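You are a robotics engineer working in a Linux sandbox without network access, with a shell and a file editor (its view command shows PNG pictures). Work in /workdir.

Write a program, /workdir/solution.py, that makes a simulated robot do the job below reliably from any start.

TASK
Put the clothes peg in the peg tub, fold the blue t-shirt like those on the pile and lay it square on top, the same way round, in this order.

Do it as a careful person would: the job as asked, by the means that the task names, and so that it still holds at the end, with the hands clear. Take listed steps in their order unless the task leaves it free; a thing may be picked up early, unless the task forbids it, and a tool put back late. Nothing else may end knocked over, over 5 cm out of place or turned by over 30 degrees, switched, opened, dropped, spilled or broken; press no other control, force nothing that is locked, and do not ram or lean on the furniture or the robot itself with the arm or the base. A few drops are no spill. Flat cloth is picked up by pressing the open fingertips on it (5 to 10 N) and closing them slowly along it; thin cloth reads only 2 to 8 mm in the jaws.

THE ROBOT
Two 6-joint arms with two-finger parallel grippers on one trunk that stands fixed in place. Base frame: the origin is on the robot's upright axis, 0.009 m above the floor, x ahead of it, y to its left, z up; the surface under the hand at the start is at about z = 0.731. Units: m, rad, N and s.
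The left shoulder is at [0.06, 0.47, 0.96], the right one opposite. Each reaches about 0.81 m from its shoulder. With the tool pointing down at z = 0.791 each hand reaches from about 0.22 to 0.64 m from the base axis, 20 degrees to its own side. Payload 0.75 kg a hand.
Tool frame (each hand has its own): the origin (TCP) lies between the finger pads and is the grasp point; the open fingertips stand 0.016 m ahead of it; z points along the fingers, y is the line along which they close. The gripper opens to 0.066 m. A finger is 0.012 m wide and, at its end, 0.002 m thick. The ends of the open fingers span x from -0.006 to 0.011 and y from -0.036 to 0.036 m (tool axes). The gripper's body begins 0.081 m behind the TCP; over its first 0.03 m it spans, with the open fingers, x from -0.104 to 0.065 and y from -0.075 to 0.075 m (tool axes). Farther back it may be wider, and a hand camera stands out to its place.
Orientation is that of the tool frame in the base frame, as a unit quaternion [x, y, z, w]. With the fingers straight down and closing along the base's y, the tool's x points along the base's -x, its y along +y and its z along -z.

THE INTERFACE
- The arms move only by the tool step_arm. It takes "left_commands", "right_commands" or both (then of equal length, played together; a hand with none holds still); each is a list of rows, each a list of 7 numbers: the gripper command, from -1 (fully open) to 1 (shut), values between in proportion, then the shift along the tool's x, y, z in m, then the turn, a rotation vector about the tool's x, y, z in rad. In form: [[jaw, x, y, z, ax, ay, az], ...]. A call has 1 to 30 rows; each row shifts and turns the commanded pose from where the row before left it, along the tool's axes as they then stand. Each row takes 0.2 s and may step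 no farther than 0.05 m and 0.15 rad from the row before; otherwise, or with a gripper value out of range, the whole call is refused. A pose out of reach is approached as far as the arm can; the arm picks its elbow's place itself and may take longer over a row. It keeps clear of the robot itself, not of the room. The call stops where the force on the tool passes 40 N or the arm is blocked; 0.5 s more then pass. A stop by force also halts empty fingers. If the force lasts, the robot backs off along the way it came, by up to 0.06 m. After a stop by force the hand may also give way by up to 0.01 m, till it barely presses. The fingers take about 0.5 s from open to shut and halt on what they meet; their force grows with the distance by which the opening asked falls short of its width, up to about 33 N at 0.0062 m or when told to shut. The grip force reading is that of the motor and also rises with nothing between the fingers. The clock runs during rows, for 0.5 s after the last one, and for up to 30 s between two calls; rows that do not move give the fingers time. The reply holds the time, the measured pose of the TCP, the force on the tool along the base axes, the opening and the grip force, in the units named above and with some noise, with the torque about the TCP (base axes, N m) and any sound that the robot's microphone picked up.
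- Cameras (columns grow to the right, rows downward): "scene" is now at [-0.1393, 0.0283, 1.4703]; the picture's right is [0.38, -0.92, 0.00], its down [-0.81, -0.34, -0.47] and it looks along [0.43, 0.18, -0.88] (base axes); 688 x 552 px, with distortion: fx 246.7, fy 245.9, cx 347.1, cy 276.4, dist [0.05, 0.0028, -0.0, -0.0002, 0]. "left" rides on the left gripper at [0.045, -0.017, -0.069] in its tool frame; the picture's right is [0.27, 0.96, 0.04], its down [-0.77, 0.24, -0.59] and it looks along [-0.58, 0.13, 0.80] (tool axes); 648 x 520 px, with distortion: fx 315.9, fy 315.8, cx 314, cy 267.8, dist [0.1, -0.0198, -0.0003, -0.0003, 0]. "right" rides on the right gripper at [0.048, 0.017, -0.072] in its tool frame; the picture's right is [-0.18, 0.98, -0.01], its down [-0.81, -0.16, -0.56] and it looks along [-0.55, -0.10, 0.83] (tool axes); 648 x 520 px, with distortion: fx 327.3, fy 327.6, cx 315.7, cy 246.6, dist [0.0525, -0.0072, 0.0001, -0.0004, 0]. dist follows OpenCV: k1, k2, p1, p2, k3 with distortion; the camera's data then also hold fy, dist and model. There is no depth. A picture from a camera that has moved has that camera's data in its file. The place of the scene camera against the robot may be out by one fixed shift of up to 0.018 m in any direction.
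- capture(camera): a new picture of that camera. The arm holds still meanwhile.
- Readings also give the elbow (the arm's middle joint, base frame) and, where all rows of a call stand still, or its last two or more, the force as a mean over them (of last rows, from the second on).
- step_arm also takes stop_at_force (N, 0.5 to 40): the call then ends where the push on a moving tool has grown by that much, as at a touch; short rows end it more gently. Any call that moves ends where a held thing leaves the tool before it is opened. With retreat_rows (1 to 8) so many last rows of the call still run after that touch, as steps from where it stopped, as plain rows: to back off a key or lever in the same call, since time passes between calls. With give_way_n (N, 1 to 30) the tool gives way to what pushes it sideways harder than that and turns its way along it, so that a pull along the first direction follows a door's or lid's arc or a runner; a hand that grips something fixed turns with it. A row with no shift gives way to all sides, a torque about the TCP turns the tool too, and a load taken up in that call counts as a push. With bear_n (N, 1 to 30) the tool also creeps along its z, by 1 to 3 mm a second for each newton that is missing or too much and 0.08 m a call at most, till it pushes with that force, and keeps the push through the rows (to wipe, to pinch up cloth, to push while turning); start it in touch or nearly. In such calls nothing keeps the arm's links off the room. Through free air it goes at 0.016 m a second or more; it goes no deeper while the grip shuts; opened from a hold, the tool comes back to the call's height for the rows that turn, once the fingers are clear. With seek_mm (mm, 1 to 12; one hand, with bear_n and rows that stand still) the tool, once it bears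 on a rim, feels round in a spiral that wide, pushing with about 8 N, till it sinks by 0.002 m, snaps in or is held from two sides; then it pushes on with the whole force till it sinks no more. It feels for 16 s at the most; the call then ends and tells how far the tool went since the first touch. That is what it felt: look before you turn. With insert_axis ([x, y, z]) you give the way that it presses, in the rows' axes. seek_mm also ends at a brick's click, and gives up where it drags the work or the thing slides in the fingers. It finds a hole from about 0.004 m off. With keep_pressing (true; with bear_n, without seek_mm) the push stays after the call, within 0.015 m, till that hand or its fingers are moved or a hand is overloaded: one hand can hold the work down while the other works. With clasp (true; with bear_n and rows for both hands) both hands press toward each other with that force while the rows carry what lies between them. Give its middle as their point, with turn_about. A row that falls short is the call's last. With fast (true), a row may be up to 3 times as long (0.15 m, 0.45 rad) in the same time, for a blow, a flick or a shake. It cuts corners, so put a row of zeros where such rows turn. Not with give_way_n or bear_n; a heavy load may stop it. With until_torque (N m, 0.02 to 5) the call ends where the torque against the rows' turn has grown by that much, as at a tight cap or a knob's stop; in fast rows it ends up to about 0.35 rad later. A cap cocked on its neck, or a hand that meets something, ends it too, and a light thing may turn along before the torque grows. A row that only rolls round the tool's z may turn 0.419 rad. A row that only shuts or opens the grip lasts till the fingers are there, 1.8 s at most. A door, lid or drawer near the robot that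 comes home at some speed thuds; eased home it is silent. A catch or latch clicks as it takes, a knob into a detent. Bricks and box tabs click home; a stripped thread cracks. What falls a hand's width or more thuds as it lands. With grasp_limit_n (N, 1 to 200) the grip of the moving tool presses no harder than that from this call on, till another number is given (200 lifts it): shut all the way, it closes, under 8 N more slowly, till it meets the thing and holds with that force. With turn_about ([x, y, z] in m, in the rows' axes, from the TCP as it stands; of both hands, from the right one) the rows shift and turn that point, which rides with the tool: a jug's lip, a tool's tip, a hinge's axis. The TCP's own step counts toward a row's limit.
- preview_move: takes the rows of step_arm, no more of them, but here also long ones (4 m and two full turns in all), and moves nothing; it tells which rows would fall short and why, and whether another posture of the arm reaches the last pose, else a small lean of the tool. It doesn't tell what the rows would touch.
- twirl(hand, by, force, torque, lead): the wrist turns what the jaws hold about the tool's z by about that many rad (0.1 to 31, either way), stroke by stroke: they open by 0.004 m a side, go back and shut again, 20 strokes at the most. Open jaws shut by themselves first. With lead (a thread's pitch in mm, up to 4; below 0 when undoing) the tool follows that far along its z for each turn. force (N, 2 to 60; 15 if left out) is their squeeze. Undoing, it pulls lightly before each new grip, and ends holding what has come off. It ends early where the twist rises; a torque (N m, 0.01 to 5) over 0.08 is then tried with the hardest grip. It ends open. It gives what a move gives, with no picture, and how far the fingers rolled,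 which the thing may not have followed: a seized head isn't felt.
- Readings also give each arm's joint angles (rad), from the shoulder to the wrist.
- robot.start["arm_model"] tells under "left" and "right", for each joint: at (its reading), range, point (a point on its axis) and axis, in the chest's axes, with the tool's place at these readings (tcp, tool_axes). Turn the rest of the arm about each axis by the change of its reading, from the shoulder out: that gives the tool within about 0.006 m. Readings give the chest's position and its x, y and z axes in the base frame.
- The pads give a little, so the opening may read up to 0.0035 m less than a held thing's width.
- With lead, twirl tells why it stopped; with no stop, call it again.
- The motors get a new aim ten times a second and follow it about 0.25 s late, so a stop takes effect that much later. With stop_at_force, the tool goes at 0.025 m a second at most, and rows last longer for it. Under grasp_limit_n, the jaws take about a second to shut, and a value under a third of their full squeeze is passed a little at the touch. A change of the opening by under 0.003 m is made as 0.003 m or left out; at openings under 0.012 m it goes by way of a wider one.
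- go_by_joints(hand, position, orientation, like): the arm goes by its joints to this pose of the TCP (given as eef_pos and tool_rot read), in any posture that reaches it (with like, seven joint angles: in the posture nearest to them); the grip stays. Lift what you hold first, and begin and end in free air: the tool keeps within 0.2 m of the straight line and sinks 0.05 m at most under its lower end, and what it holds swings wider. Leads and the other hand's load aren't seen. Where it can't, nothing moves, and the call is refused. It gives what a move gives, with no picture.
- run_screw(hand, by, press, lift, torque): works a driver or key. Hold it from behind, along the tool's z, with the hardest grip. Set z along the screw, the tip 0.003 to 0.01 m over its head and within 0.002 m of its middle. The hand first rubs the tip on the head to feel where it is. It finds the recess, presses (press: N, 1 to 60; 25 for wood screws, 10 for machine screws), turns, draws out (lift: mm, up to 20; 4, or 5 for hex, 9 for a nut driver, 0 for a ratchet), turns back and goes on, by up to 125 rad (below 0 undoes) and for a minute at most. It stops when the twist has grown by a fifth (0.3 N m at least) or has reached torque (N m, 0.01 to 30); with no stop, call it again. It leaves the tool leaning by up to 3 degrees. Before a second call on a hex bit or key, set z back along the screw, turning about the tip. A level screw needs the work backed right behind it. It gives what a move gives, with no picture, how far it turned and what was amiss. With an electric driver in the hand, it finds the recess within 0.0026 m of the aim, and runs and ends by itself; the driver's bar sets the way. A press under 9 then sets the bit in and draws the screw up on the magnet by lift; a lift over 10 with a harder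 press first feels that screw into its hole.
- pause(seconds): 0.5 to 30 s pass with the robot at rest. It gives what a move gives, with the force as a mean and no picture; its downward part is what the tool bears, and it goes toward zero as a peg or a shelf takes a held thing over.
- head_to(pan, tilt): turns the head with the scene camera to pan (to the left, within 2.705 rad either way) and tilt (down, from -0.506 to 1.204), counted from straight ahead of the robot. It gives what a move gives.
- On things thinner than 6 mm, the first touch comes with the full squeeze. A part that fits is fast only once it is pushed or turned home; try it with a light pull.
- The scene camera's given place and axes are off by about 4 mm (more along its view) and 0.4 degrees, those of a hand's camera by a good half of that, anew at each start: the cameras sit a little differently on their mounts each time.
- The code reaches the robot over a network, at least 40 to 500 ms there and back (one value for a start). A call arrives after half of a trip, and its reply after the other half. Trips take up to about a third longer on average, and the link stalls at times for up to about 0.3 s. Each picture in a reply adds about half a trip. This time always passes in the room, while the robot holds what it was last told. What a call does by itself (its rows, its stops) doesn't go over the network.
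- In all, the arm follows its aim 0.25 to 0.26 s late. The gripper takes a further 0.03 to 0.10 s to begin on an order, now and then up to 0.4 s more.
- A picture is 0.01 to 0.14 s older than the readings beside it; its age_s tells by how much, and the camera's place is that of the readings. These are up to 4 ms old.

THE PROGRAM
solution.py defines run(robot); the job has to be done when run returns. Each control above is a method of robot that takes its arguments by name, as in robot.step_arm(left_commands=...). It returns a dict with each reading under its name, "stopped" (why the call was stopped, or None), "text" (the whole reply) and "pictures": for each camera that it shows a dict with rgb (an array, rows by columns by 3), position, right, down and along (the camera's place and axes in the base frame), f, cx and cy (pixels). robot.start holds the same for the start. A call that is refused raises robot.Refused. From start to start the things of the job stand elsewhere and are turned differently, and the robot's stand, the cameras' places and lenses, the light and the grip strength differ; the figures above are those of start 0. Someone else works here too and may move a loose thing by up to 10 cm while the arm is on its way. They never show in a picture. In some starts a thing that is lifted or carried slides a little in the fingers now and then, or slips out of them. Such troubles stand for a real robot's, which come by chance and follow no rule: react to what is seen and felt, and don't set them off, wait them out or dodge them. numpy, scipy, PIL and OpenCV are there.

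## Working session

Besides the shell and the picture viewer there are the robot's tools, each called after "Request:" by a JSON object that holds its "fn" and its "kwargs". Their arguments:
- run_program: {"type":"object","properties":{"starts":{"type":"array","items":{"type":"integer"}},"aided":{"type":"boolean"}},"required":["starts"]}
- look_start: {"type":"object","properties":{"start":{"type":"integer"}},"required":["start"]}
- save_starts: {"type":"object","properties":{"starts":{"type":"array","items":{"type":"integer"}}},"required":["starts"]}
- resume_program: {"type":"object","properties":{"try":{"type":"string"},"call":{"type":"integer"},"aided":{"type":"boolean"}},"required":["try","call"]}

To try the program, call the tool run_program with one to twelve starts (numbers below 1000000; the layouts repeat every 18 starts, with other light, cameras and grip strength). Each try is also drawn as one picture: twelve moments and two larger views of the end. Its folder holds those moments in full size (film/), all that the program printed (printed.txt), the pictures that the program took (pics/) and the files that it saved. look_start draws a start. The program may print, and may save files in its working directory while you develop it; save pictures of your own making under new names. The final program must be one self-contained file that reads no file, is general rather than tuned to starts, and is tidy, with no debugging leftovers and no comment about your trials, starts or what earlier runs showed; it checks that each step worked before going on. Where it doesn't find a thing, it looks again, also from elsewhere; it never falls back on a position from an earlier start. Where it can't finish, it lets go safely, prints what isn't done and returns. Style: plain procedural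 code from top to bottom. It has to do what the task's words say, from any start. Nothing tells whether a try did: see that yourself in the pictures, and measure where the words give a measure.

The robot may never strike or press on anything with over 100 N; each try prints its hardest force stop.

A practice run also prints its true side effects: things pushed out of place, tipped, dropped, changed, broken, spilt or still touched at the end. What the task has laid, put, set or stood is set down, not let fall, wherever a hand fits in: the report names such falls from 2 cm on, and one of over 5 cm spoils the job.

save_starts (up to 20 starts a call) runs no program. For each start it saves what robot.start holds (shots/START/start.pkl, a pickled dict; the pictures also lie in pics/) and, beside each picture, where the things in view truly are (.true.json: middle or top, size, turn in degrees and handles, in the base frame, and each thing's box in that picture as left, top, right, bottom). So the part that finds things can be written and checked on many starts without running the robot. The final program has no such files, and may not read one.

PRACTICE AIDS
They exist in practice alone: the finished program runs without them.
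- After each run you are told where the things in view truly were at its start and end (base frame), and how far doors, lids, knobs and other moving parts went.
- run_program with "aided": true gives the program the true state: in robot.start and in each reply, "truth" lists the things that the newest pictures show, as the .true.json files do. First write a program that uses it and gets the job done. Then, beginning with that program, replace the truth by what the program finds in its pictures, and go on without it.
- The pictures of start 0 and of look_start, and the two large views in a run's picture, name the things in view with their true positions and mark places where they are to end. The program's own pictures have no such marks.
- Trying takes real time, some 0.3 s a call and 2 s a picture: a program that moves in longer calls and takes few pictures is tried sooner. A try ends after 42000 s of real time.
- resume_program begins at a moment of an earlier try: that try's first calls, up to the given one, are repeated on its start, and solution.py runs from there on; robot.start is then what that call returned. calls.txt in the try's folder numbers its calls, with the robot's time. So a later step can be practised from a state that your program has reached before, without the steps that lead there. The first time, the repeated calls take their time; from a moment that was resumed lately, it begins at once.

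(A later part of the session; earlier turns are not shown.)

```bash
cd /workdir && cat src/b_motion.py src/c_peg.py
```

```text
# ---------------------------------------------------------------- moving
# A pose is [x, y, z, yaw, lean_x, lean_y]: the middle of the fingertips as the scene camera places it, with z
# counted from the table, then the hand's turn about the vertical and the lean of its fingers in degrees.

def pose(point, height, yaw=0.0, lean=0.0):
    return np.array([point[0], point[1], height, yaw, *(lean * direction(yaw))])


def raised(aim, by):
    return aim + [0, 0, by, 0, 0, 0]


def rotation_of(aim):
    lean = Rotation.from_rotvec(np.radians([aim[5], -aim[4], 0]))
    return lean * Rotation.from_rotvec(np.radians([0, 0, aim[3]])) * FINGERS_DOWN


def from_shoulder(arm, point):
    return point[:2] + arm["shift"][:2] - arm["shoulder"][:2]


def wrist_of(arm, aims):
    """The wrist's place, counted from the shoulder."""
    lean = np.radians(aims[..., 4:])
    angle = np.linalg.norm(lean, axis=-1, keepdims=True)
    fingers = np.concatenate([lean * np.sinc(angle / np.pi), -np.cos(angle)], axis=-1)
    return aims[..., :3] + arm["shift"] - HAND * fingers - arm["shoulder"]


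def joint_angles(wrist):
    """The arm's swing, the upper arm's pitch from the vertical and the elbow's bend."""
    span = np.linalg.norm(wrist, axis=-1)
    at_shoulder = np.arccos(np.clip((UPPER_ARM ** 2 + span ** 2 - FOREARM ** 2) / (2 * UPPER_ARM * span), -1, 1))
    at_elbow = np.arccos(np.clip((UPPER_ARM ** 2 + FOREARM ** 2 - span ** 2) / (2 * UPPER_ARM * FOREARM), -1, 1))
    swing = np.arctan2(wrist[..., 1], wrist[..., 0])
    return np.stack([swing, np.arccos(wrist[..., 2] / span) - at_shoulder, np.pi - at_elbow], axis=-1)


def reachable(arm, aims):
    wrist = wrist_of(arm, aims)
    return (np.linalg.norm(wrist, axis=-1) < MOST_STRETCH) & (joint_angles(wrist)[..., 1] < MOST_SHOULDER_PITCH)


def into_reach(arm, aim):
    """The pose, leaning away from the shoulder as far as the reach demands, and drawn in if that is not enough."""
    outward = direction(heading_of(from_shoulder(arm, aim)))
    options = aim + np.outer(np.arange(0, 85, 0.5), [0, 0, 0, 0, *outward])
    for _ in range(100):
        if reachable(arm, options).any():
            return options[np.argmax(reachable(arm, options))]
        options[:, :2] -= 0.003 * outward
        if _ == 2: log("    ! drawn in", arm["side"], aim.round(3))  #DBG
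    return aim


def command_for(arm, aim):
    """The TCP pose to ask for, so that the soft joints come to rest at this pose and press as wanted."""
    aim = into_reach(arm, aim)
    rotation, tip, wrist = rotation_of(aim), aim[:3] + arm["shift"] - arm["shoulder"], wrist_of(arm, aim)
    angles = joint_angles(wrist)
    arm["slack"] = np.clip(arm["slack"] + (angles - arm.get("angles", angles)) / 0.008, -1, 1)
    arm["angles"] = angles
    outward = np.array([np.cos(angles[0]), np.sin(angles[0]), 0])
    sideways = np.cross(UP, outward)
    elbow = UPPER_ARM * (np.sin(angles[1]) * outward + np.cos(angles[1]) * UP)
    upper_lever, fore_lever = elbow @ outward, (wrist - elbow) @ outward
    extra = JOINT_FRICTION * arm["slack"] - [0, 0.048 * upper_lever + 0.04 * fore_lever, 0.048 * fore_lever]
    extra += arm["push"] * np.array([0, tip @ outward / 265, (tip - elbow) @ outward / 227])
    position = tip - rotation.apply(UP * FINGERTIP)
    for pivot, vector in ((wrist, np.cross(UP, tip - wrist) * arm["push"] / 100), (elbow, sideways * extra[2]),
                          (0, sideways * extra[1] + UP * extra[0])):
        turn = Rotation.from_rotvec(vector)
        position, rotation = pivot + turn.apply(position - pivot), turn * rotation
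    return position + arm["shoulder"], rotation


def reading(arm, name):
    return np.array(arm["reply"][f"{arm['side']}_{name}"])


def tool_pose(arm):
    return reading(arm, "eef_pos"), Rotation.from_quat(reading(arm, "tool_rot"))


def fingertips(arm):
    position, rotation = tool_pose(arm)
    return position + rotation.apply(UP * FINGERTIP) - arm["shift"]


def holds(arm):
    return arm["opening"] == 0 and reading(arm, "gripper_width") > EMPTY


def new_arm(robot, side):
    sign = 1 if side == "left" else -1
    arm = {"robot": robot, "side": side, "sign": sign, "shoulder": np.array([0.06, 0.47 * sign, 0.96]),
           "reply": robot.start, "opening": WIDE, "slack": 0, "push": 0,
           "shift": UP * ROUGH_TABLE_HEIGHT, "floor": 0.001, "twist": 0}
    arm["aim"] = np.append(fingertips(arm), [0, 0, 0])
    arm["command"] = command_for(arm, arm["aim"])[0], FINGERS_DOWN
    return arm


def rows_to(arms, aims):
    """The rows, as many for each hand, that take the commanded poses on to these aims."""
    goals = [command_for(arm, aim) for arm, aim in zip(arms, aims)]
    shifts = [goal[0] - arm["command"][0] for arm, goal in zip(arms, goals)]
    turns = [(arm["command"][1].inv() * goal[1]).as_rotvec() for arm, goal in zip(arms, goals)]
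    count = 1 + int(max(np.linalg.norm(shifts, axis=1).max() / 0.0495, np.linalg.norm(turns, axis=1).max() / 0.149))
    rows = []
    for arm, goal, shift, turn in zip(arms, goals, shifts, turns):
        axes = arm["command"][1] * Rotation.from_rotvec(np.outer(np.arange(count) / count, turn))
        jaw = float(np.clip(1 - 2 * arm["opening"] / WIDE, -1, 1))
        rows.append([[jaw, *step, *(turn / count).tolist()] for step in axes.inv().apply(shift / count).tolist()])
        arm["command"] = goal
    return list(zip(*rows))


def move(arms, path, step=0.04, opening=None, **guard):
    """Takes the hands along a path with a pose for each in every entry; tells whether the guard let them finish."""
    aims, last = [], np.array([arm["aim"] for arm in arms])
    for goal in np.reshape(path, (-1, len(arms), 6)):
        change = goal - last
        count = max(np.linalg.norm(change[:, :3], axis=1).max() / step, np.linalg.norm(change[:, 3:], axis=1).max() / 7)
        aims += list(np.linspace(last, goal, int(count) + 2)[1:])
        last = goal
    for arm in arms:
        arm["opening"] = arm["opening"] if opening is None else opening
    done, setbacks = 0, 0
    while done < len(aims):
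        rows, reached = [], []
        while done < len(aims) and len(rows) < 24:
            new_rows = rows_to(arms, aims[done])
            done += 1
            rows, reached = rows + new_rows, reached + [done] * len(new_rows)
        commands = {f"{arm['side']}_commands": [row[k] for row in rows[:30]] for k, arm in enumerate(arms)}
        reply = arms[0]["robot"].step_arm(**commands, **guard)
        cut_short = re.search(r"(stopped in|out of reach.*?) row (\d+)", reply["text"])
        if cut_short:
            done, setbacks = reached[max(0, min(int(cut_short[2]), len(rows)) - 1)], setbacks + 1
        for arm, aim in zip(arms, aims[done - 1]):
            arm["reply"], arm["aim"] = reply, aim
            if reply["stopped"]:
                arm["command"] = tool_pose(arm)
            elif cut_short or len(rows) > 30:
                arm["command"] = command_for(arm, aim)
                trim(arm, 1.0)
        note(arms, reply)  #DBG
        if guard and reply["stopped"]:
            return False
        if setbacks > 6 or re.search("force on the tool passed|was blocked", reply["text"]):
            raise RuntimeError("an arm could not go its way")
    return True


def trim(arm, turn_share=0.3):
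    """Makes the next move good for what the hand now lacks of its aim."""
    aim = into_reach(arm, arm["aim"])
    turn = Rotation.from_rotvec((tool_pose(arm)[1] * rotation_of(aim).inv()).as_rotvec() * turn_share)
    arm["command"] = arm["command"][0] + fingertips(arm) - aim[:3], turn * arm["command"][1]


def set_jaws(arms, opening):
    move(arms, [arm["aim"] for arm in arms], opening=opening)


def descend(arm, aim, opening=None):
    """Comes down on a pose, making good the hand's error just before it."""
    move([arm], [raised(aim, 0.03), raised(aim, 0.016)], opening=opening)
    trim(arm)
    move([arm], aim, step=0.01)


def rise(arms, by):
    for arm in arms:
        arm["push"] = 0
    move(arms, [raised(arm["aim"], by) for arm in arms])


def press(arms, force):
    """Lowers the hovering hands, and rolls them, until both fingertips of each share about this force."""
    for arm in arms:
        free_force, free_moment = np.clip(reading(arm, "ft_force")[2], -1, 3), reading(arm, "moment")
        trim(arm)
        arm["push"], yaw, gain, roll = 0.7 * force, arm["aim"][3], 1.2, 0
        move([arm], raised(arm["aim"], 0.008 - arm["aim"][2]), step=0.01)
        trace = []  #DBG
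        for _ in range(16):
            load = reading(arm, "ft_force")[2] - free_force
            uneven = (reading(arm, "moment") - free_moment)[:2] @ direction(yaw) / (max(load, 8) * arm["opening"] / 2)
            gain *= 0.5 if roll * uneven < 0 else 1
            roll = gain * np.sign(uneven) if load > 3 and abs(uneven) > 0.45 else 0
            sink = 0.003 if load < 0.4 * force else 0.0015 if load < 0.8 * force else 0
            if load > 3: trace.append("%.0f/%.1f" % (load, uneven))  #DBG
            if not roll and not sink:
                break
            move([arm], arm["aim"] + [0, 0, -sink, 0, *(roll * direction(yaw + 90))])
        show("press", [arm], *trace)  #DBG
        if load < 0.4 * force:
            raise RuntimeError("the fingers did not find the table")


def park(arms):
    """Takes the hands up and out of the scene camera's view."""
    homes = [pose((0.36, 0.51 * arm["sign"]), 0.25) for arm in arms]
    ways = [0.75 * arm["aim"] + 0.25 * home for arm, home in zip(arms, homes)]
    move(arms, [[raised(way, max(0, 0.2 - way[2])) for way in ways], homes], step=0.047)


def set_down(arms):
    """Lowers whatever the hands hold until it rests, lets go and clears the hands."""
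    for arm in arms:
        arm["push"], arm["aim"] = 0, np.append(fingertips(arm), arm["aim"][3:])
    laden = [arm for arm in arms if holds(arm)]
    for arm in arms:
        if not holds(arm):
            rise([arm], max(0, 0.15 - arm["aim"][2]))
            park([arm])
    if laden:
        move(laden, [raised(arm["aim"], 0.012 - arm["aim"][2]) for arm in laden], stop_at_force=10)
        set_jaws(laden, 0.04)
        rise(laden, 0.12)
        park(laden)


def capture(arm):
    """A picture from the hand's camera, placed in the frame of the poses."""
    picture = arm["robot"].capture(camera=arm["side"])["pictures"][arm["side"]]
    return {**picture, "position": picture["position"] - arm["shift"]}


def look(arms):
    """A picture from the scene camera, placed in the frame of the poses."""
    picture = arms[0]["robot"].capture(camera="scene")["pictures"]["scene"]
    return {**picture, "position": picture["position"] - UP * arms[1]["shift"]}


def seek(arms, name, finder, close_by=False):
    """What the finder makes of a scene picture; failing that, of other views, and of close ones from the hands."""
    found = finder(look(arms))
    for pan, tilt in ((0.35, 1.1), (-0.35, 0.8)):
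        if found is None:
            log("    ! looking again for", name)  #DBG
            park(arms)
            arms[0]["robot"].head_to(pan=pan, tilt=tilt)
            found = finder(look(arms))
            arms[0]["robot"].head_to(**HEAD_POSE)
    for arm in arms:
        if found is None and close_by:
            for side in np.arange(0.42, 0.05, -0.08):
                move([arm], pose((0.5, side * arm["sign"]), 0.2, -90 * arm["sign"]))
                found = finder(capture(arm))
                if found is not None:
                    break
            log("    ! by hand", side, found)  #DBG
            park([arm])
    if found is None:
        raise RuntimeError(f"the {name} was not found")
    return found


def calibrate(arm, arms):
    """Ties the hand's readings to the table by a touch, and to the scene camera by the shirt's print."""
    for _ in range(3):
        scene = look(arms)
        view = top_view(scene, CLOTH)
        mask = shirt_mask(view)
        if mask is None:
            mask = seek(arms, "blue t-shirt", lambda picture: shirt_mask(top_view(picture, CLOTH)))
        spot = find_print(view, mask)
        hover = pose(GRID[mask].mean(0) if spot is None else spot, 0.028, -50 * arm["sign"], 10)
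        move([arm], [raised(hover, 0.1), hover], opening=WIDE)
        close_up = capture(arm)
        press([arm], 6)
        error = UP * (fingertips(arm) - 0.002)
        arm["shift"], arm["aim"] = arm["shift"] + error, raised(arm["aim"], -error[2])
        rise([arm], 0.08)
        area = within(hover, 0.08)
        by_scene = find_print(top_view(scene, CLOTH + error[2] * (arm is arms[1])), area)
        by_hand = find_print(top_view(close_up, CLOTH + error[2]), area)
        log("cal", arm["side"], arm["shift"][2].round(4), by_scene, by_hand)  #DBG
        if by_scene is not None and by_hand is not None and np.linalg.norm(by_hand - by_scene) < 0.035:
            arm["shift"][:2] += by_hand - by_scene
            arm["aim"] = arm["aim"] - [*(by_hand - by_scene), 0, 0, 0, 0]
            return
        park([arm])


# ---------------------------------------------------------------- the peg

def peg_pose(arm, middle, heading, height):
    """A pose across the peg, leaning along it no more than the reach demands."""
    bearing = heading_of(from_shoulder(arm, middle))
    yaw = bearing + (heading - bearing + 90) % 180 - 90
    options = np.array([pose(middle, height, yaw, lean) for lean in range(36)])
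    return options[np.argmax(reachable(arm, options))]


def holds_peg(arm):
    return 0.006 < reading(arm, "gripper_width") < 0.035


def pick_peg(arm, peg, ground):
    """Takes the peg from a surface of this height, by the hand's own camera; tells whether it is held."""
    move([arm], peg_pose(arm, peg["middle"], peg["heading"], 0.11), opening=WIDE)
    for _ in range(4):
        hover = peg_pose(arm, peg["middle"], peg["heading"], 0.045)
        move([arm], hover)
        peg = find_peg(top_view(capture(arm), ground + 0.012), within(hover, 0.14))
        log("peg", arm["side"], hover.round(3), peg)  #DBG
        if peg is None:
            break
        if np.linalg.norm(peg["middle"] - hover[:2]) < 0.012:
            grasp = peg_pose(arm, peg["middle"], peg["heading"], ground + PEG_GRIP_HEIGHT)
            descend(arm, grasp, opening=0.05)
            set_jaws([arm], 0)
            show("peg", [arm])  #DBG
            if holds_peg(arm):
                rise([arm], 0.07)
            if holds_peg(arm):
                return True
            if holds(arm):
                move([arm], grasp)
            set_jaws([arm], 0.05)
            break
    rise([arm], 0.07)
    return False


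def hand_over_peg(arm, view):
    """Sets the peg down crosswise on a plain spot that both hands reach."""
    room = ndimage.minimum_filter(ndimage.distance_transform_edt(plain_blue(view)), size=(37, 1)) * CELL
    merit = np.minimum(room, 0.025) - 0.3 * np.linalg.norm(GRID - SHARED_SPOT, axis=-1)
    spot = GRID.reshape(-1, 2)[np.argmax(merit)]
    aim = pose(spot, CLOTH + PEG_GRIP_HEIGHT, -90 * arm["sign"], np.linalg.norm(arm["aim"][4:]))
    move([arm], raised(aim, 0.07))
    descend(arm, aim)
    set_jaws([arm], 0.04)
    rise([arm], 0.05)


def fetch_peg(arms, area):
    """Gets the peg into the left hand, by way of the right one where it lies too far off."""
    left, right = arms
    for _ in range(7):
        peg = seek(arms, "clothes peg", lambda picture: find_peg(top_view(picture, 0.012), area, 0.38), close_by=True)
        view = top_view(look(arms), CLOTH)
        cloth = shirt_mask(view)
        from_left, from_right = (np.linalg.norm(from_shoulder(arm, peg["middle"])) for arm in arms)
        arm = left if from_left < max(PEG_REACH, from_right) else right
        if pick_peg(arm, peg, 0 if cloth is None else CLOTH * sample(cloth, [peg["middle"]])[0]):
            if arm is left:
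                rise([left], 0.07)
                return
            hand_over_peg(right, view)
        park([arm])
    raise RuntimeError("the peg could not be picked up")


def lower_into_tub(arms, tub, offset):
    """Lays the peg that the left hand holds on the floor of the tub, which that hand sees shifted by this offset."""
    left = arms[0]
    for _ in range(6):
        aim = peg_pose(left, tub["middle"] + offset, tub["heading"], PEG_GRIP_HEIGHT + 0.004)
        move([left], raised(aim, 0.145))
        tub = find_tub(look(arms)) or tub
        log("tub", left["aim"], tub["middle"], offset)  #DBG
        if not holds(left):
            return
        if np.linalg.norm(tub["middle"] + offset - aim[:2]) > 0.006:
            continue
        move([left], [raised(aim, 0.145), raised(aim, TUB_HEIGHT + 0.012)])
        trim(left)
        free = reading(left, "ft_force")[2]
        move([left], raised(aim, TUB_HEIGHT - 0.016), step=0.01)
        show("rim", [left], free)  #DBG
        if reading(left, "ft_force")[2] - free < 4:
            move([left], aim, step=0.012)
            show("in tub", [left])  #DBG
            set_jaws([left], reading(left, "gripper_width") + 0.014)
            rise([left], 0.06)
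            return
        rise([left], 0.1)
    raise RuntimeError("the peg could not be lowered into the tub")


def look_into_tub(arms, tub):
    """The tub, how far from there the left hand's camera sees it, and whether the peg lies in it."""
    left = arms[0]
    hover = peg_pose(left, tub["middle"], tub["heading"], 0.09)
    move([left], [raised(hover, 0.07), hover - [*(0.022 * direction(hover[3])), 0, 0, 0, 0]], opening=WIDE)
    picture = capture(left)
    rise([left], 0.07)
    park([left])
    tub = seek(arms, "peg tub", find_tub, close_by=True)
    close_up = find_tub(picture, within(hover, 0.06), 0)
    if close_up is None or np.linalg.norm(close_up["middle"] - tub["middle"]) > 0.025:
        close_up = tub
    peg = find_peg(top_view(picture, 0.015), within(hover, 0.06))
    log("inside", peg and mm(peg["middle"] - close_up["middle"]), mm(close_up["middle"] - tub["middle"]))  #DBG
    inside = peg is not None and np.abs(turned(peg["middle"] - close_up["middle"], -tub["heading"])).max() < 0.032
    return tub, close_up["middle"] - tub["middle"], inside


def put_peg_in_tub(arms):
    tub, offset, inside = look_into_tub(arms, seek(arms, "peg tub", find_tub, close_by=True))
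    for _ in range(4):
        fetch_peg(arms, WORK_AREA & ~within(tub["middle"], 0.05))
        lower_into_tub(arms, tub, offset)
        tub, offset, inside = look_into_tub(arms, {"middle": arms[0]["aim"][:2], "heading": arms[0]["aim"][3]})
        if inside:
            return
    raise RuntimeError("the peg could not be put in the tub")
```

```bash
cd /workdir && cat src/a_vision.py src/z_debug.py dev/b.py dev/sub.py
```

```text
# ---------------------------------------------------------------- seeing

def top_view(picture, height):
    """The picture redrawn on the level plane at this height; columns run along x, rows along y."""
    rays = np.dstack([GRID, np.full(GRID.shape[:2], height)]) - picture["position"]
    depth = np.maximum(rays @ picture["along"], 1e-3)
    x, y = rays @ picture["right"] / depth, rays @ picture["down"] / depth
    radius2 = np.minimum(x * x + y * y, 3.5)
    gain = 1 + picture["dist"][0] * radius2 + picture["dist"][1] * radius2 ** 2
    columns = np.float32(x * gain * picture["f"] + picture["cx"])
    rows = np.float32(y * gain * picture["fy"] + picture["cy"])
    rgb = cv2.GaussianBlur(np.float32(picture["rgb"]), (0, 0), 0.5)
    return cv2.remap(rgb, columns, rows, cv2.INTER_LINEAR) + 1


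def tint(view, more, less):
    """How far one colour channel outweighs another, from -1 to 1, whatever the brightness."""
    return (view[..., more] - view[..., less]) / (view[..., more] + view[..., less])


def sample(image, points):
    """Values of a top view's map at points in metres."""
    cells = (np.asarray(points) - GRID[0, 0]) / CELL
    return ndimage.map_coordinates(np.float32(image), [cells[..., 1], cells[..., 0]], order=1, mode="nearest")


def within(point, radius):
    return np.linalg.norm(GRID - point[:2], axis=-1) < radius


def largest(mask):
    labels, count = ndimage.label(mask)
    return labels == 1 + np.argmax(np.bincount(labels.ravel())[1:]) if count else mask


def best_match(shapes):
    return max(shapes, key=lambda shape: shape["match"])


def plain_blue(view):
    """Where the view is blue, judged against its bluest patch, since the light tinges everything alike."""
    blueness = tint(view, BLUE, RED)
    bluest = cv2.erode(cv2.blur(blueness * (view[..., BLUE] > 45), (3, 3)), np.ones((15, 15))).max()
    return blueness > max(0.6 * bluest - 0.08, 0.04)


def table_colour(view):
    bare = WORK_AREA & ~plain_blue(view) & (view.sum(-1) > 120)
    return np.median(view[bare], axis=0)


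def shirt_mask(view):
    """Where the blue shirt lies, with its print."""
    blueness = tint(view, BLUE, RED)
    core = largest(ndimage.binary_opening(plain_blue(view) & (view[..., BLUE] > 45), iterations=2))
    if core.sum() * CELL ** 2 < 0.008:
        return None
    half_covered = tint(np.median(view[core], axis=0) + table_colour(view), BLUE, RED)
    mask = ndimage.binary_dilation(core, iterations=3) & (blueness > half_covered)
    return ndimage.binary_fill_holes(mask)


def find_print(view, area):
    """The middle of the shirt's round orange print, from its border with the blue."""
    blueness = tint(view, BLUE, RED)
    reddish = (tint(view, RED, GREEN) > 0.1) | (view[..., RED] > 245)
    orange = (blueness < -0.2) & reddish & (view[..., RED] > 50) & area
    orange = largest(ndimage.binary_opening(orange, iterations=2))
    rim = orange & ~ndimage.binary_erosion(orange) & ndimage.binary_dilation(plain_blue(view), iterations=5)
    points = GRID[rim]
    if len(points) < 45:
        return None
    fit = optimize.least_squares(lambda c: np.linalg.norm(points - c[:2], axis=1) - c[2],
                                 [*points.mean(0), 0.04], loss="cauchy", f_scale=0.0015)
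    return fit.x[:2] if 0.03 < fit.x[2] < 0.05 and np.median(np.abs(fit.fun)) < 0.002 else None


def on_shirt(shirt, points):
    """Table places of points given from the hem's middle: toward the collar, and to the left of that."""
    return shirt["hem"] + turned(np.asarray(points) * shirt["scale"], shirt["heading"])


def find_shirt(picture, half_outline):
    """Fits the outline of the flat or the halved t-shirt to the blue area."""
    mask = shirt_mask(top_view(picture, CLOTH))
    if mask is None:
        return None
    outside = (ndimage.distance_transform_edt(~mask) - ndimage.distance_transform_edt(mask)) * CELL
    corners = mirrored(half_outline)
    outline = np.vstack([np.linspace(a, b, int(np.linalg.norm(b - a) / 0.01) + 1, endpoint=False)
                         for a, b in zip(corners, corners[1:])])

    def as_shirt(values):
        return {"hem": values[:2], "heading": values[2], "scale": values[3], "mask": mask, "outside": outside}

    def gaps(values):
        return np.append(sample(outside, on_shirt(as_shirt(values), outline)), 0.1 * (values[3] - 1))

    middle, units, fits = GRID[mask].mean(0), np.array([1, 1, 300, 3]), []
    along = (corners[:, 0].min() + corners[:, 0].max()) / 2 - 0.005
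    for headings in np.arange(-44, 316, 4).reshape(6, -1):
        values = min((np.array([*(middle - along * direction(heading)), heading, 1]) for heading in headings),
                     key=lambda guess: np.abs(gaps(guess)).sum())
        for tolerance in (0.01, 0.003):
            fit = optimize.least_squares(lambda change: gaps(values + (change - 1) * units), np.ones(4),
                                         loss="cauchy", f_scale=tolerance, diff_step=5e-4, x_scale=0.01, max_nfev=30)
            values = values + (fit.x - 1) * units
        fits.append({**as_shirt(values), "match": np.mean(np.abs(fit.fun) < 0.006)})
    return best_match(fits)


def shoulder_is_pleated(picture):
    """Whether a deep pleat shades the shoulder by which the halved shirt is to be taken."""
    shirt = find_shirt(picture, HALVED_OUTLINE)
    shade = cv2.GaussianBlur(np.log(top_view(picture, CLOTH)[..., BLUE]), (0, 0), 1)
    steps = cv2.morphologyEx(shade, cv2.MORPH_GRADIENT, np.ones((7, 7)))
    shoulder = np.stack(np.meshgrid(np.arange(0.33, 0.4, CELL), np.arange(0.07, 0.124, CELL)), axis=-1)
    return shirt is not None and np.percentile(sample(steps, on_shirt(shirt, shoulder)), 90) > 0.43


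def find_peg(view, area, sharpness=0.6):
    """A thin red thing of a peg's length: its middle and the heading of its long side."""
    unseen = ndimage.binary_dilation(view.max(-1) <= 1)
    redness = np.where(unseen, 1, np.maximum(tint(view, RED, GREEN), -0.05) * (view[..., RED] > 40))
    redness = cv2.morphologyEx(redness, cv2.MORPH_TOPHAT, cv2.getStructuringElement(cv2.MORPH_ELLIPSE, (19, 19)))
    redness[unseen] = 0
    found = []
    for _ in range(5):
        peak = np.argmax(cv2.blur(redness, (3, 3)) * area)
        level, around = redness.flat[peak], within(GRID.reshape(-1, 2)[peak], 0.09)
        if level < 0.15:
            break
        labels, _ = ndimage.label(ndimage.binary_closing((redness > sharpness * level) & around, iterations=3))
        blob = labels == labels.flat[peak]
        area = area & ~ndimage.binary_dilation(blob, iterations=3)
        if blob.sum() < 100:
            continue
        heading = (heading_of(np.linalg.eigh(np.cov(GRID[blob].T))[1][:, 1]) + 90) % 180 - 90
        low, high = np.percentile(turned(GRID[blob], -heading), [0.5, 99.5], axis=0)
        length, width = high - low
        if 0.05 < length < 0.1 and 0.01 < width < 0.5 * length:
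            found.append((level - 10 * abs(length - 0.072), heading, turned((low + high) / 2, heading)))
    if not found:
        return None
    _, heading, middle = max(found, key=lambda entry: entry[0])
    return {"middle": middle, "heading": heading}


def draw_template(outline, foot_shift, wall_level):
    """How a thing shows in a top view at the height of its top, with the walls that face the camera."""
    half = int((np.linalg.norm(outline, axis=1).max() + np.linalg.norm(foot_shift) + 0.015) / CELL)
    top, foot = (np.int32(np.round(4 * (points / CELL + half) + 1.5)) for points in (outline, outline + foot_shift))
    fine = np.zeros((8 * half + 4, 8 * half + 4), np.float32)
    cv2.fillConvexPoly(fine, cv2.convexHull(np.vstack([top, foot])), wall_level)
    cv2.fillPoly(fine, [top], 1.0)
    template = cv2.resize(fine, None, fx=0.25, fy=0.25, interpolation=cv2.INTER_AREA)
    weight = cv2.dilate(np.float32(template > 0), cv2.getStructuringElement(cv2.MORPH_ELLIPSE, (15, 15)))
    return cv2.GaussianBlur(template, (0, 0), 1), weight


def find_shape(score, area, half_outline, headings, lens, wall_height=0.0, wall_level=0.0):
    """Where an outline best explains a score map; lens is the camera's place, its z counted from the thing's top."""
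    outline = mirrored(half_outline)
    length, width = np.ptp(outline, axis=0)
    inner, outer = (cv2.blur(score, (int(side / CELL),) * 2) for side in (0.8 * width, 1.7 * length))
    blobs = (inner - outer) * area
    padded = cv2.copyMakeBorder(score, 150, 150, 150, 150, cv2.BORDER_REPLICATE)

    def match(near, heading, scale, reach):
        foot_shift = (lens[:2] - near) * wall_height / (lens[2] + wall_height)
        template, weight = draw_template(turned(outline * scale, heading), foot_shift, wall_level)
        column, row = np.int32(np.round((near - GRID[0, 0]) / CELL)) + 150
        span = len(template) // 2 + reach
        window = padded[row - span:row + span + 1, column - span:column + span + 1]
        result = cv2.matchTemplate(window, template, cv2.TM_CCOEFF_NORMED, mask=weight)
        _, quality, _, cell = cv2.minMaxLoc(np.where(np.abs(result) <= 1, result, 0))
        middle = GRID[0, 0] + CELL * (np.array([column, row]) - 150 + cell - reach)
        return {"match": quality, "middle": middle, "heading": heading, "scale": scale}

    shapes = []
    for _ in range(3):
        near = GRID.reshape(-1, 2)[np.argmax(blobs)]
        blobs = blobs * ~within(near, width)
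        shapes += [match(near, heading, (1, 1), 15) for heading in headings]
    shape = best_match(shapes)
    for step in (3, 1):
        shape = best_match(match(shape["middle"], shape["heading"] + step * k, shape["scale"], 3) for k in range(-3, 4))
        shape = best_match(match(shape["middle"], shape["heading"], (along, across), 3)
                           for along in (0.96, 1, 1.04) for across in (0.96, 1, 1.04))
    return shape


def find_tub(picture, area=WORK_AREA, wall_height=TUB_HEIGHT):
    view = top_view(picture, TUB_HEIGHT)
    blueness = tint(view, BLUE, RED)
    paleness = np.clip(blueness - tint(table_colour(view), BLUE, RED), -0.03, 0.35)
    dark = view.sum(-1) < 0.33 * table_colour(view).sum()
    paleness[dark | ndimage.binary_dilation(plain_blue(view) & (blueness > 0.15), iterations=4)] = 0
    red = ndimage.binary_dilation(tint(view, RED, GREEN) > tint(table_colour(view), RED, GREEN) + 0.08, iterations=4)
    paleness[red] = ndimage.grey_closing(paleness, size=19)[red]
    lens = picture["position"] - UP * TUB_HEIGHT
    tub = find_shape(paleness, area, TUB_OUTLINE, range(-90, 90, 10), lens, wall_height, 0.55)
    return tub if tub["match"] > 0.72 else None


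def find_pile_creases(view):
    """The pile by the dark lines of its top shirt's collar and edges, whatever its colour."""
    shade = cv2.GaussianBlur(np.log(view[..., [RED, GREEN]]).mean(-1), (0, 0), 1)
    creases = np.minimum(cv2.morphologyEx(shade, cv2.MORPH_BLACKHAT, np.ones((7, 7))), 0.08)
    creases[ndimage.binary_dilation(plain_blue(view), iterations=4)] = 0
    creases, piles = cv2.GaussianBlur(creases, (0, 0), 1), []
    for heading in range(-60, 61, 2):
        drawing = np.zeros((151, 151), np.float32)
        lines = [np.int32(np.round(turned(line, heading) / CELL)) + 75 for line in PILE_CREASES]
        weight = cv2.dilate(cv2.fillConvexPoly(drawing.copy(), cv2.convexHull(np.vstack(lines)), 1), np.ones((7, 7)))
        drawing = cv2.GaussianBlur(cv2.polylines(drawing, lines, False, 1), (0, 0), 1.7)
        result = np.pad(cv2.matchTemplate(creases, drawing, cv2.TM_CCOEFF_NORMED, mask=weight), 75)
        _, quality, _, (column, row) = cv2.minMaxLoc(np.where(WORK_AREA & (np.abs(result) <= 1), result, 0))
        piles.append({"match": quality, "middle": GRID[row, column], "heading": heading})
    pile = best_match(piles)
    return pile if pile["match"] > 0.46 else None


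def find_pile(picture):
    """The pile's top shirt, heading away to its collar: by its yellow, or by its creases on a table of like colour."""
    view = top_view(picture, PILE_HEIGHT - 0.006)
    contrast = np.log(view / table_colour(view))
    yellowness = np.clip(contrast[..., GREEN] - contrast[..., BLUE], 0, 1.3) * (tint(view, GREEN, BLUE) > 0.05)
    pile = find_shape(yellowness, WORK_AREA, PILE_OUTLINE, range(-180, 180, 6), picture["position"])
    if pile["match"] < 0.78 or abs(pile["heading"]) > 60:
        return find_pile_creases(view)
    return pile if pile["match"] > 0.92 else find_pile_creases(view) or pile


def find_packet(picture):
    """Where the folded blue shirt lies on top of the pile."""
    mask = shirt_mask(top_view(picture, PACKET_HEIGHT))
    if mask is None:
        return None
    return cv2.fillConvexPoly(np.uint8(mask), cv2.convexHull(cv2.findNonZero(np.uint8(mask))), 1) > 0


def find_covered_pile(picture, pile, packet):
    """Where the pile lies now, from how the folded shirt on it has moved since both were seen."""
    moved = find_packet(picture)
    if moved is None:
        return None
    before, now = GRID[packet].mean(0), GRID[moved].mean(0)
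    turn = max(range(-40, 41), key=lambda angle: sample(moved, now + turned(GRID[packet] - before, angle)).sum())
    return {"middle": now + turned(pile["middle"] - before, turn), "heading": pile["heading"] + turn}



import os, pickle, time, traceback
START = int(os.getcwd().split('start')[-1]); DBG = {'calls': 0}
mm = lambda a: np.round(np.array(a, float) * 1000).astype(int).tolist()
def log(*a):
    with open('log.txt', 'a') as f, np.printoptions(precision=3, suppress=True): print(*a, file=f)
def show(tag, arms, *extra):
    for a in arms:
        aim = into_reach(a, a['aim'])
        log('%3d %-6s t%3.0f %s' % (DBG['calls'], tag, a['reply']['time_s'], a['side'][0]), mm(fingertips(a)), 'e', mm(fingertips(a) - a['aim'][:3]), 'ln%.0f' % np.linalg.norm(aim[4:]), 'Fz', reading(a, 'ft_force')[2], 'mx%.2f' % tool_pose(a)[1].inv().apply(reading(a, 'moment'))[0], 'w %.1f' % (1000 * reading(a, 'gripper_width')), *extra)
def note(arms, r):
    for l in r['text'].split('\n'):
        if not l.startswith(('left_', 'right_', 'chest', 'head', 'time_s', 'left joints', 'right joints', 'stops so far')):
            log('    !', DBG['calls'], l.replace('out of reach, approached as far as the arm can', 'short')); show('!', arms)
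def mark(arms, name, data):
    pickle.dump((DBG['last_move'], [{k: v for k, v in a.items() if k not in ('robot', 'reply')} for a in arms], data), open(name + '.pkl', 'wb'))
    log('mark', name, DBG['last_move'], 't', arms[0]['reply']['time_s'], 'wall', round(time.time() - DBG['t0']))
    if name == globals().get('STOP'): raise SystemExit
def peek(arms):
    DBG['truth'], old = {}, DBG['truth']; look(arms); T = DBG['truth']; DBG['truth'] = {**old, **T}
    log('PEEK', *[(n[7], mm(T[n]['centre']), T[n]['yaw'] + 90, T[n].get('tilt')) for n in ('folded yellow t-shirt', 'folded white t-shirt') if n in T])
def hang(arms):
    look(arms); t = DBG.get('truth', {}).get('blue t-shirt')
    if t:
        a, b = [fingertips(a) + a['shift'] for a in arms]; c, h = (a + b) / 2, heading_of(a - b) - 90
        f = lambda q: mm(np.concatenate([turned((np.array(q) - c)[..., :2], -h), (np.array(q) - c)[..., 2:]], -1))
        log('HANG', f(t['corners']), 'own', f(t['own_corners']))
def piles(pile):
    T = DBG.get('truth', {}); y, w = T.get('folded yellow t-shirt'), T.get('folded white t-shirt')
    log('PILE seen', mm(pile['middle']), pile['heading'], *(('true', mm(y['centre'][:2]), y['yaw'] + 90, 'white', mm(np.subtract(w['centre'], y['centre'])[:2]), w['yaw'] - y['yaw']) if y and w else ()))
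def verdict(arms, tag):
    look(arms); T = DBG.get('truth', {}); t, p = T.get('blue t-shirt'), T.get('folded yellow t-shirt')
    if t and p:
        f = lambda q: mm(turned(np.array(q)[..., :2] - p['centre'][:2], -p['yaw'] - 90))
        log('TRUE', tag, f(t['corners']), 'neck', f(t['neck']), 'own', f(t['own_corners']), 'top', mm(t['top_z'] - p['foot_top_z'][1]))
def side_views(arms, pile):
    if not globals().get('SIDE', True): return
    for a, (al, ac), yaw in zip(arms, ((0.0, 0.17), (0.0, -0.17)), (-90, 90)):
        p = pose(on_pile(pile, (al, ac)), 0.1, pile['heading'] + yaw, 38)
        move([a], [raised(p, .08), p], opening=WIDE); capture(a); rise([a], .08); park([a])
class Spy:
    def __init__(s, r): s.r, s.start, s.Refused = r, r.start, r.Refused
    def __getattr__(s, n):
        def f(**k):
            r = getattr(s.r, n)(**k); DBG['calls'] += 1
            if n == 'step_arm': DBG['last_move'] = DBG['calls']
            if n == 'capture':
                DBG.setdefault('truth', {}).update({t['name']: t for t in r.get('truth', []) if 'centre' in t})
                DBG.setdefault('pics', {})[DBG['calls']] = (k['camera'], [a['shift'].copy() for a in DBG['arms']], [a['aim'].copy() for a in DBG['arms']], r.get('truth'))
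                pickle.dump(DBG['pics'], open('pics.pkl', 'wb'))
            return r
        return f
real_run, real_new_arm = run, new_arm
def new_arm(robot, side):
    DBG.setdefault('arms', []).append(real_new_arm(robot, side)); return DBG['arms'][-1]
def run(robot):
    DBG['t0'] = time.time(); robot = Spy(robot)
    globals().update(VARIANTS.get(START, {})); log('variant', VARIANTS.get(START))
    try:
        if STATE:
            DBG['calls'], arms, data = pickle.loads(STATE); DBG['arms'] = arms
            for a in arms: a.update(robot=robot, reply=robot.start)
            resumed(arms, data)
        else:
            real_run(robot)
    except SystemExit: pass
    except Exception: log('CRASH', traceback.format_exc()[-700:])
    log('end wall', round(time.time() - DBG['t0']))
    if globals().get('TURN_AWAY', True):
        robot.capture(camera='scene'); robot.head_to(pan=2.5, tilt=0); robot.capture(camera='scene')
"""b.py [final] | [exp.py [RUNDIR MARK]] : src/* -> solution.py"""
import sys,glob,re,pickle
a=sys.argv[1:]; s=''.join(open(f).read() for f in sorted(glob.glob('/workdir/src/[0a-y]_*.py')))
if a==['final']:
    s=''.join(l for l in s.splitlines(True) if '#DBG' not in l)
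else:
    st=open(f'{a[1]}/{a[2]}.pkl','rb').read() if len(a)>2 else None
    if st: print('resume at call',pickle.loads(st)[0])
    s+=open('/workdir/src/z_debug.py').read()+'\nVARIANTS={}\nSTATE=%r\n'%st+(open(a[0]).read() if a else '')
open('/workdir/solution.py','w').write(s); compile(s,'solution.py','exec')
import dis,builtins,types
ns={'__name__':'x'}; exec(s.replace("int(os.getcwd().split('start')[-1])",'0'),ns); used=set()
def walk(c):
    for i in dis.get_instructions(c):
        if i.opname in('LOAD_GLOBAL','LOAD_NAME'): used.add(i.argval)
    for k in c.co_consts:
        if isinstance(k,types.CodeType): walk(k)
walk(compile(s,'s','exec')); bad=[n for n in used if n not in ns and n!='resumed' and not hasattr(builtins,n)]
if bad: print('UNDEFINED',bad); open('/workdir/solution.py','w').write('def run(robot): pass\n')
if a==['final']: print('unused',[n for n in ns if n not in used and n[0]!='_' and n!='run'],'long',[i+1 for i,l in enumerate(s.split('\n')) if len(l)>120],'lines',s.count('\n'))
def sub(f,a,b,n=1):
    s=open('/workdir/src/'+f.removesuffix('.py')+'.py').read(); assert s.count(a)>=1,(f,a); open('/workdir/src/'+f.removesuffix('.py')+'.py','w').write(s.replace(a,b) if n==0 else s.replace(a,b,n))
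def fn(f,name,new):
    s=open('/workdir/src/'+f.removesuffix('.py')+'.py').read(); i=s.index('def '+name+'('); j=s.find('\n\n\n',i); j=len(s.rstrip('\n')) if j<0 else j
    open('/workdir/src/'+f.removesuffix('.py')+'.py','w').write(s[:i]+new.strip('\n')+s[j:])
```

```bash
cd /workdir && cat dev/mkres.py dev/x_hang.py dev/x_cal.py dev/um.py dev/u.py; ls runs | tail -30
```

```text
"""mkres.py exp.py RUNDIR.. : exp + states of several starts -> /tmp/x.py"""
import sys,pickle
S={int(r.split('start')[-1]):open(r+'/peg.pkl','rb').read() for r in sys.argv[2:]}
open('/tmp/x.py','w').write('STATE=%r.get(START)\n'%S+open(sys.argv[1]).read())
SIDE=False
def peek(arms): pass
real_carry=carry
def own(arms,tag=''):
    look(arms); T=DBG['truth']; t,p=T['blue t-shirt'],DBG['pile']; sh=(arms[0]['shift']+arms[1]['shift'])/2
    f=lambda q: mm(np.concatenate([turned(np.array(q)[...,:2]-p['middle']-sh[:2],-p['heading']),np.array(q)[...,2:]-sh[2]-PILE_HEIGHT],-1))
    log('OWN',tag,'tips',f([fingertips(a)+a['shift'] for a in arms]),'w',[round(1000*float(reading(a,'gripper_width')),1) for a in arms],'own',f(t['own_corners']),'neck',f(t['neck']))
def carry(arms,path,step=.035):
    r=real_carry(arms,path,step); own(arms); return r
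def resumed(arms,data):
    pile=DBG['pile']=seek(arms,'pile',find_pile); own(arms)
    make_fold(arms,HALVED_OUTLINE,90,fold_sides_onto_pile,pile)
    own(arms,'loose'); verdict(arms,'loose')
def put_peg_in_tub(arms): pass
STOP='peg'
"""um.py PREFIX : packet against pile at the work spot in unaided runs"""
exec(open('/workdir/dev/common.py').read())
exec(open('/workdir/src/d_fold.py').read())
S=int(os.environ.get('S',250)); ims=[]
for run in sorted(sum([glob.glob('/workdir/runs/'+a+'*') for a in sys.argv[1:]],[])):
    F=sorted(glob.glob(run+'/pics/*scene.png')); P=[load(f) for f in F]
    for p in P: p['position']=p['position']-UP*.738
    A=[(lambda m:0 if m is None else m.sum()*CELL**2)(shirt_mask(top_view(p,.003))) for p in P]
    k=max(i for i,a in enumerate(A) if a>.064)
    if k+2>=len(P): print(run[-3:],'unfinished'); continue
    pile=find_pile(P[k]); pk=find_packet(P[k+2]); v=top_view(P[k+2],.058); m=shirt_mask(v)
    q=turned(GRID[m]-pile['middle'],-pile['heading']); e=np.percentile(q,[.3,99.7],axis=0)*1000
    (cx,cy),(w,h),a=cv2.minAreaRect(np.float32(q*1000))
    print(run[-3:],'N%4.0f F%4.0f R%4.0f L%4.0f'%(*e[:,0],*e[:,1]),'rect %3.0f x %3.0f turn %3.0f fill %.0f'%(max(w,h),min(w,h),(a+45)%90-45,400*m.sum()/w/h),'short %.0f'%(1000*collar_shortfall(P[k+1],pile)),np.round(pile['middle'],3),pile['heading'])
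    R=.16; g=np.linspace(R,-R,S); pts=pile['middle']+turned(np.stack(np.meshgrid(g,g,indexing='ij'),-1),pile['heading'])
    im=np.uint8(np.clip(np.dstack([sample(v[...,c],pts) for c in range(3)]),0,255)); f=lambda x:int((R-x)/2/R*S)
    cv2.rectangle(im,(f(.0945),f(.1145)),(f(-.0945),f(-.1145)),(255,255,255),1); cv2.putText(im,run.split('start')[-1],(4,16),0,.55,(255,255,255),2); ims.append(im)
C=int(os.environ.get('C',6)); ims+=[0*ims[0]]*(-len(ims)%C); save(np.vstack([np.hstack(ims[i:i+C]) for i in range(0,len(ims),C)]))
"""u.py PREFIX : last scene picture of unaided runs, round the packet"""
exec(open('/workdir/dev/common.py').read())
S=int(os.environ.get('S',250)); ims=[]
for run in sorted(sum([glob.glob('/workdir/runs/'+a+'*') for a in sys.argv[1:]],[])):
    p=load(sorted(glob.glob(run+'/pics/*scene.png'))[-1]); v=top_view(p,.795); m=shirt_mask(v)
    c=GRID[m].mean(0) if m.sum()*CELL**2<.07 else (.38,-.33)
    im=crop(v,c,90,S); cv2.putText(im,run.split('start')[-1],(4,16),0,.55,(255,255,255),2); ims.append(im)
C=int(os.environ.get('C',6)); ims+=[0*ims[0]]*(-len(ims)%C); save(np.vstack([np.hstack(ims[i:i+C]) for i in range(0,len(ims),C)]))
044_start467
045_start468
046_start467
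047_start468
048_start467
049_start467
050_start467
051_start468
052_start467
053_start467
054_start467
055_start468
056_start388
057_start472
057_start473
057_start474
057_start475
057_start476
057_start477
057_start478
057_start479
057_start482
057_start485
057_start486
057_start487
058_start482
059_start482
060_start482
061_start482
062_start482
```

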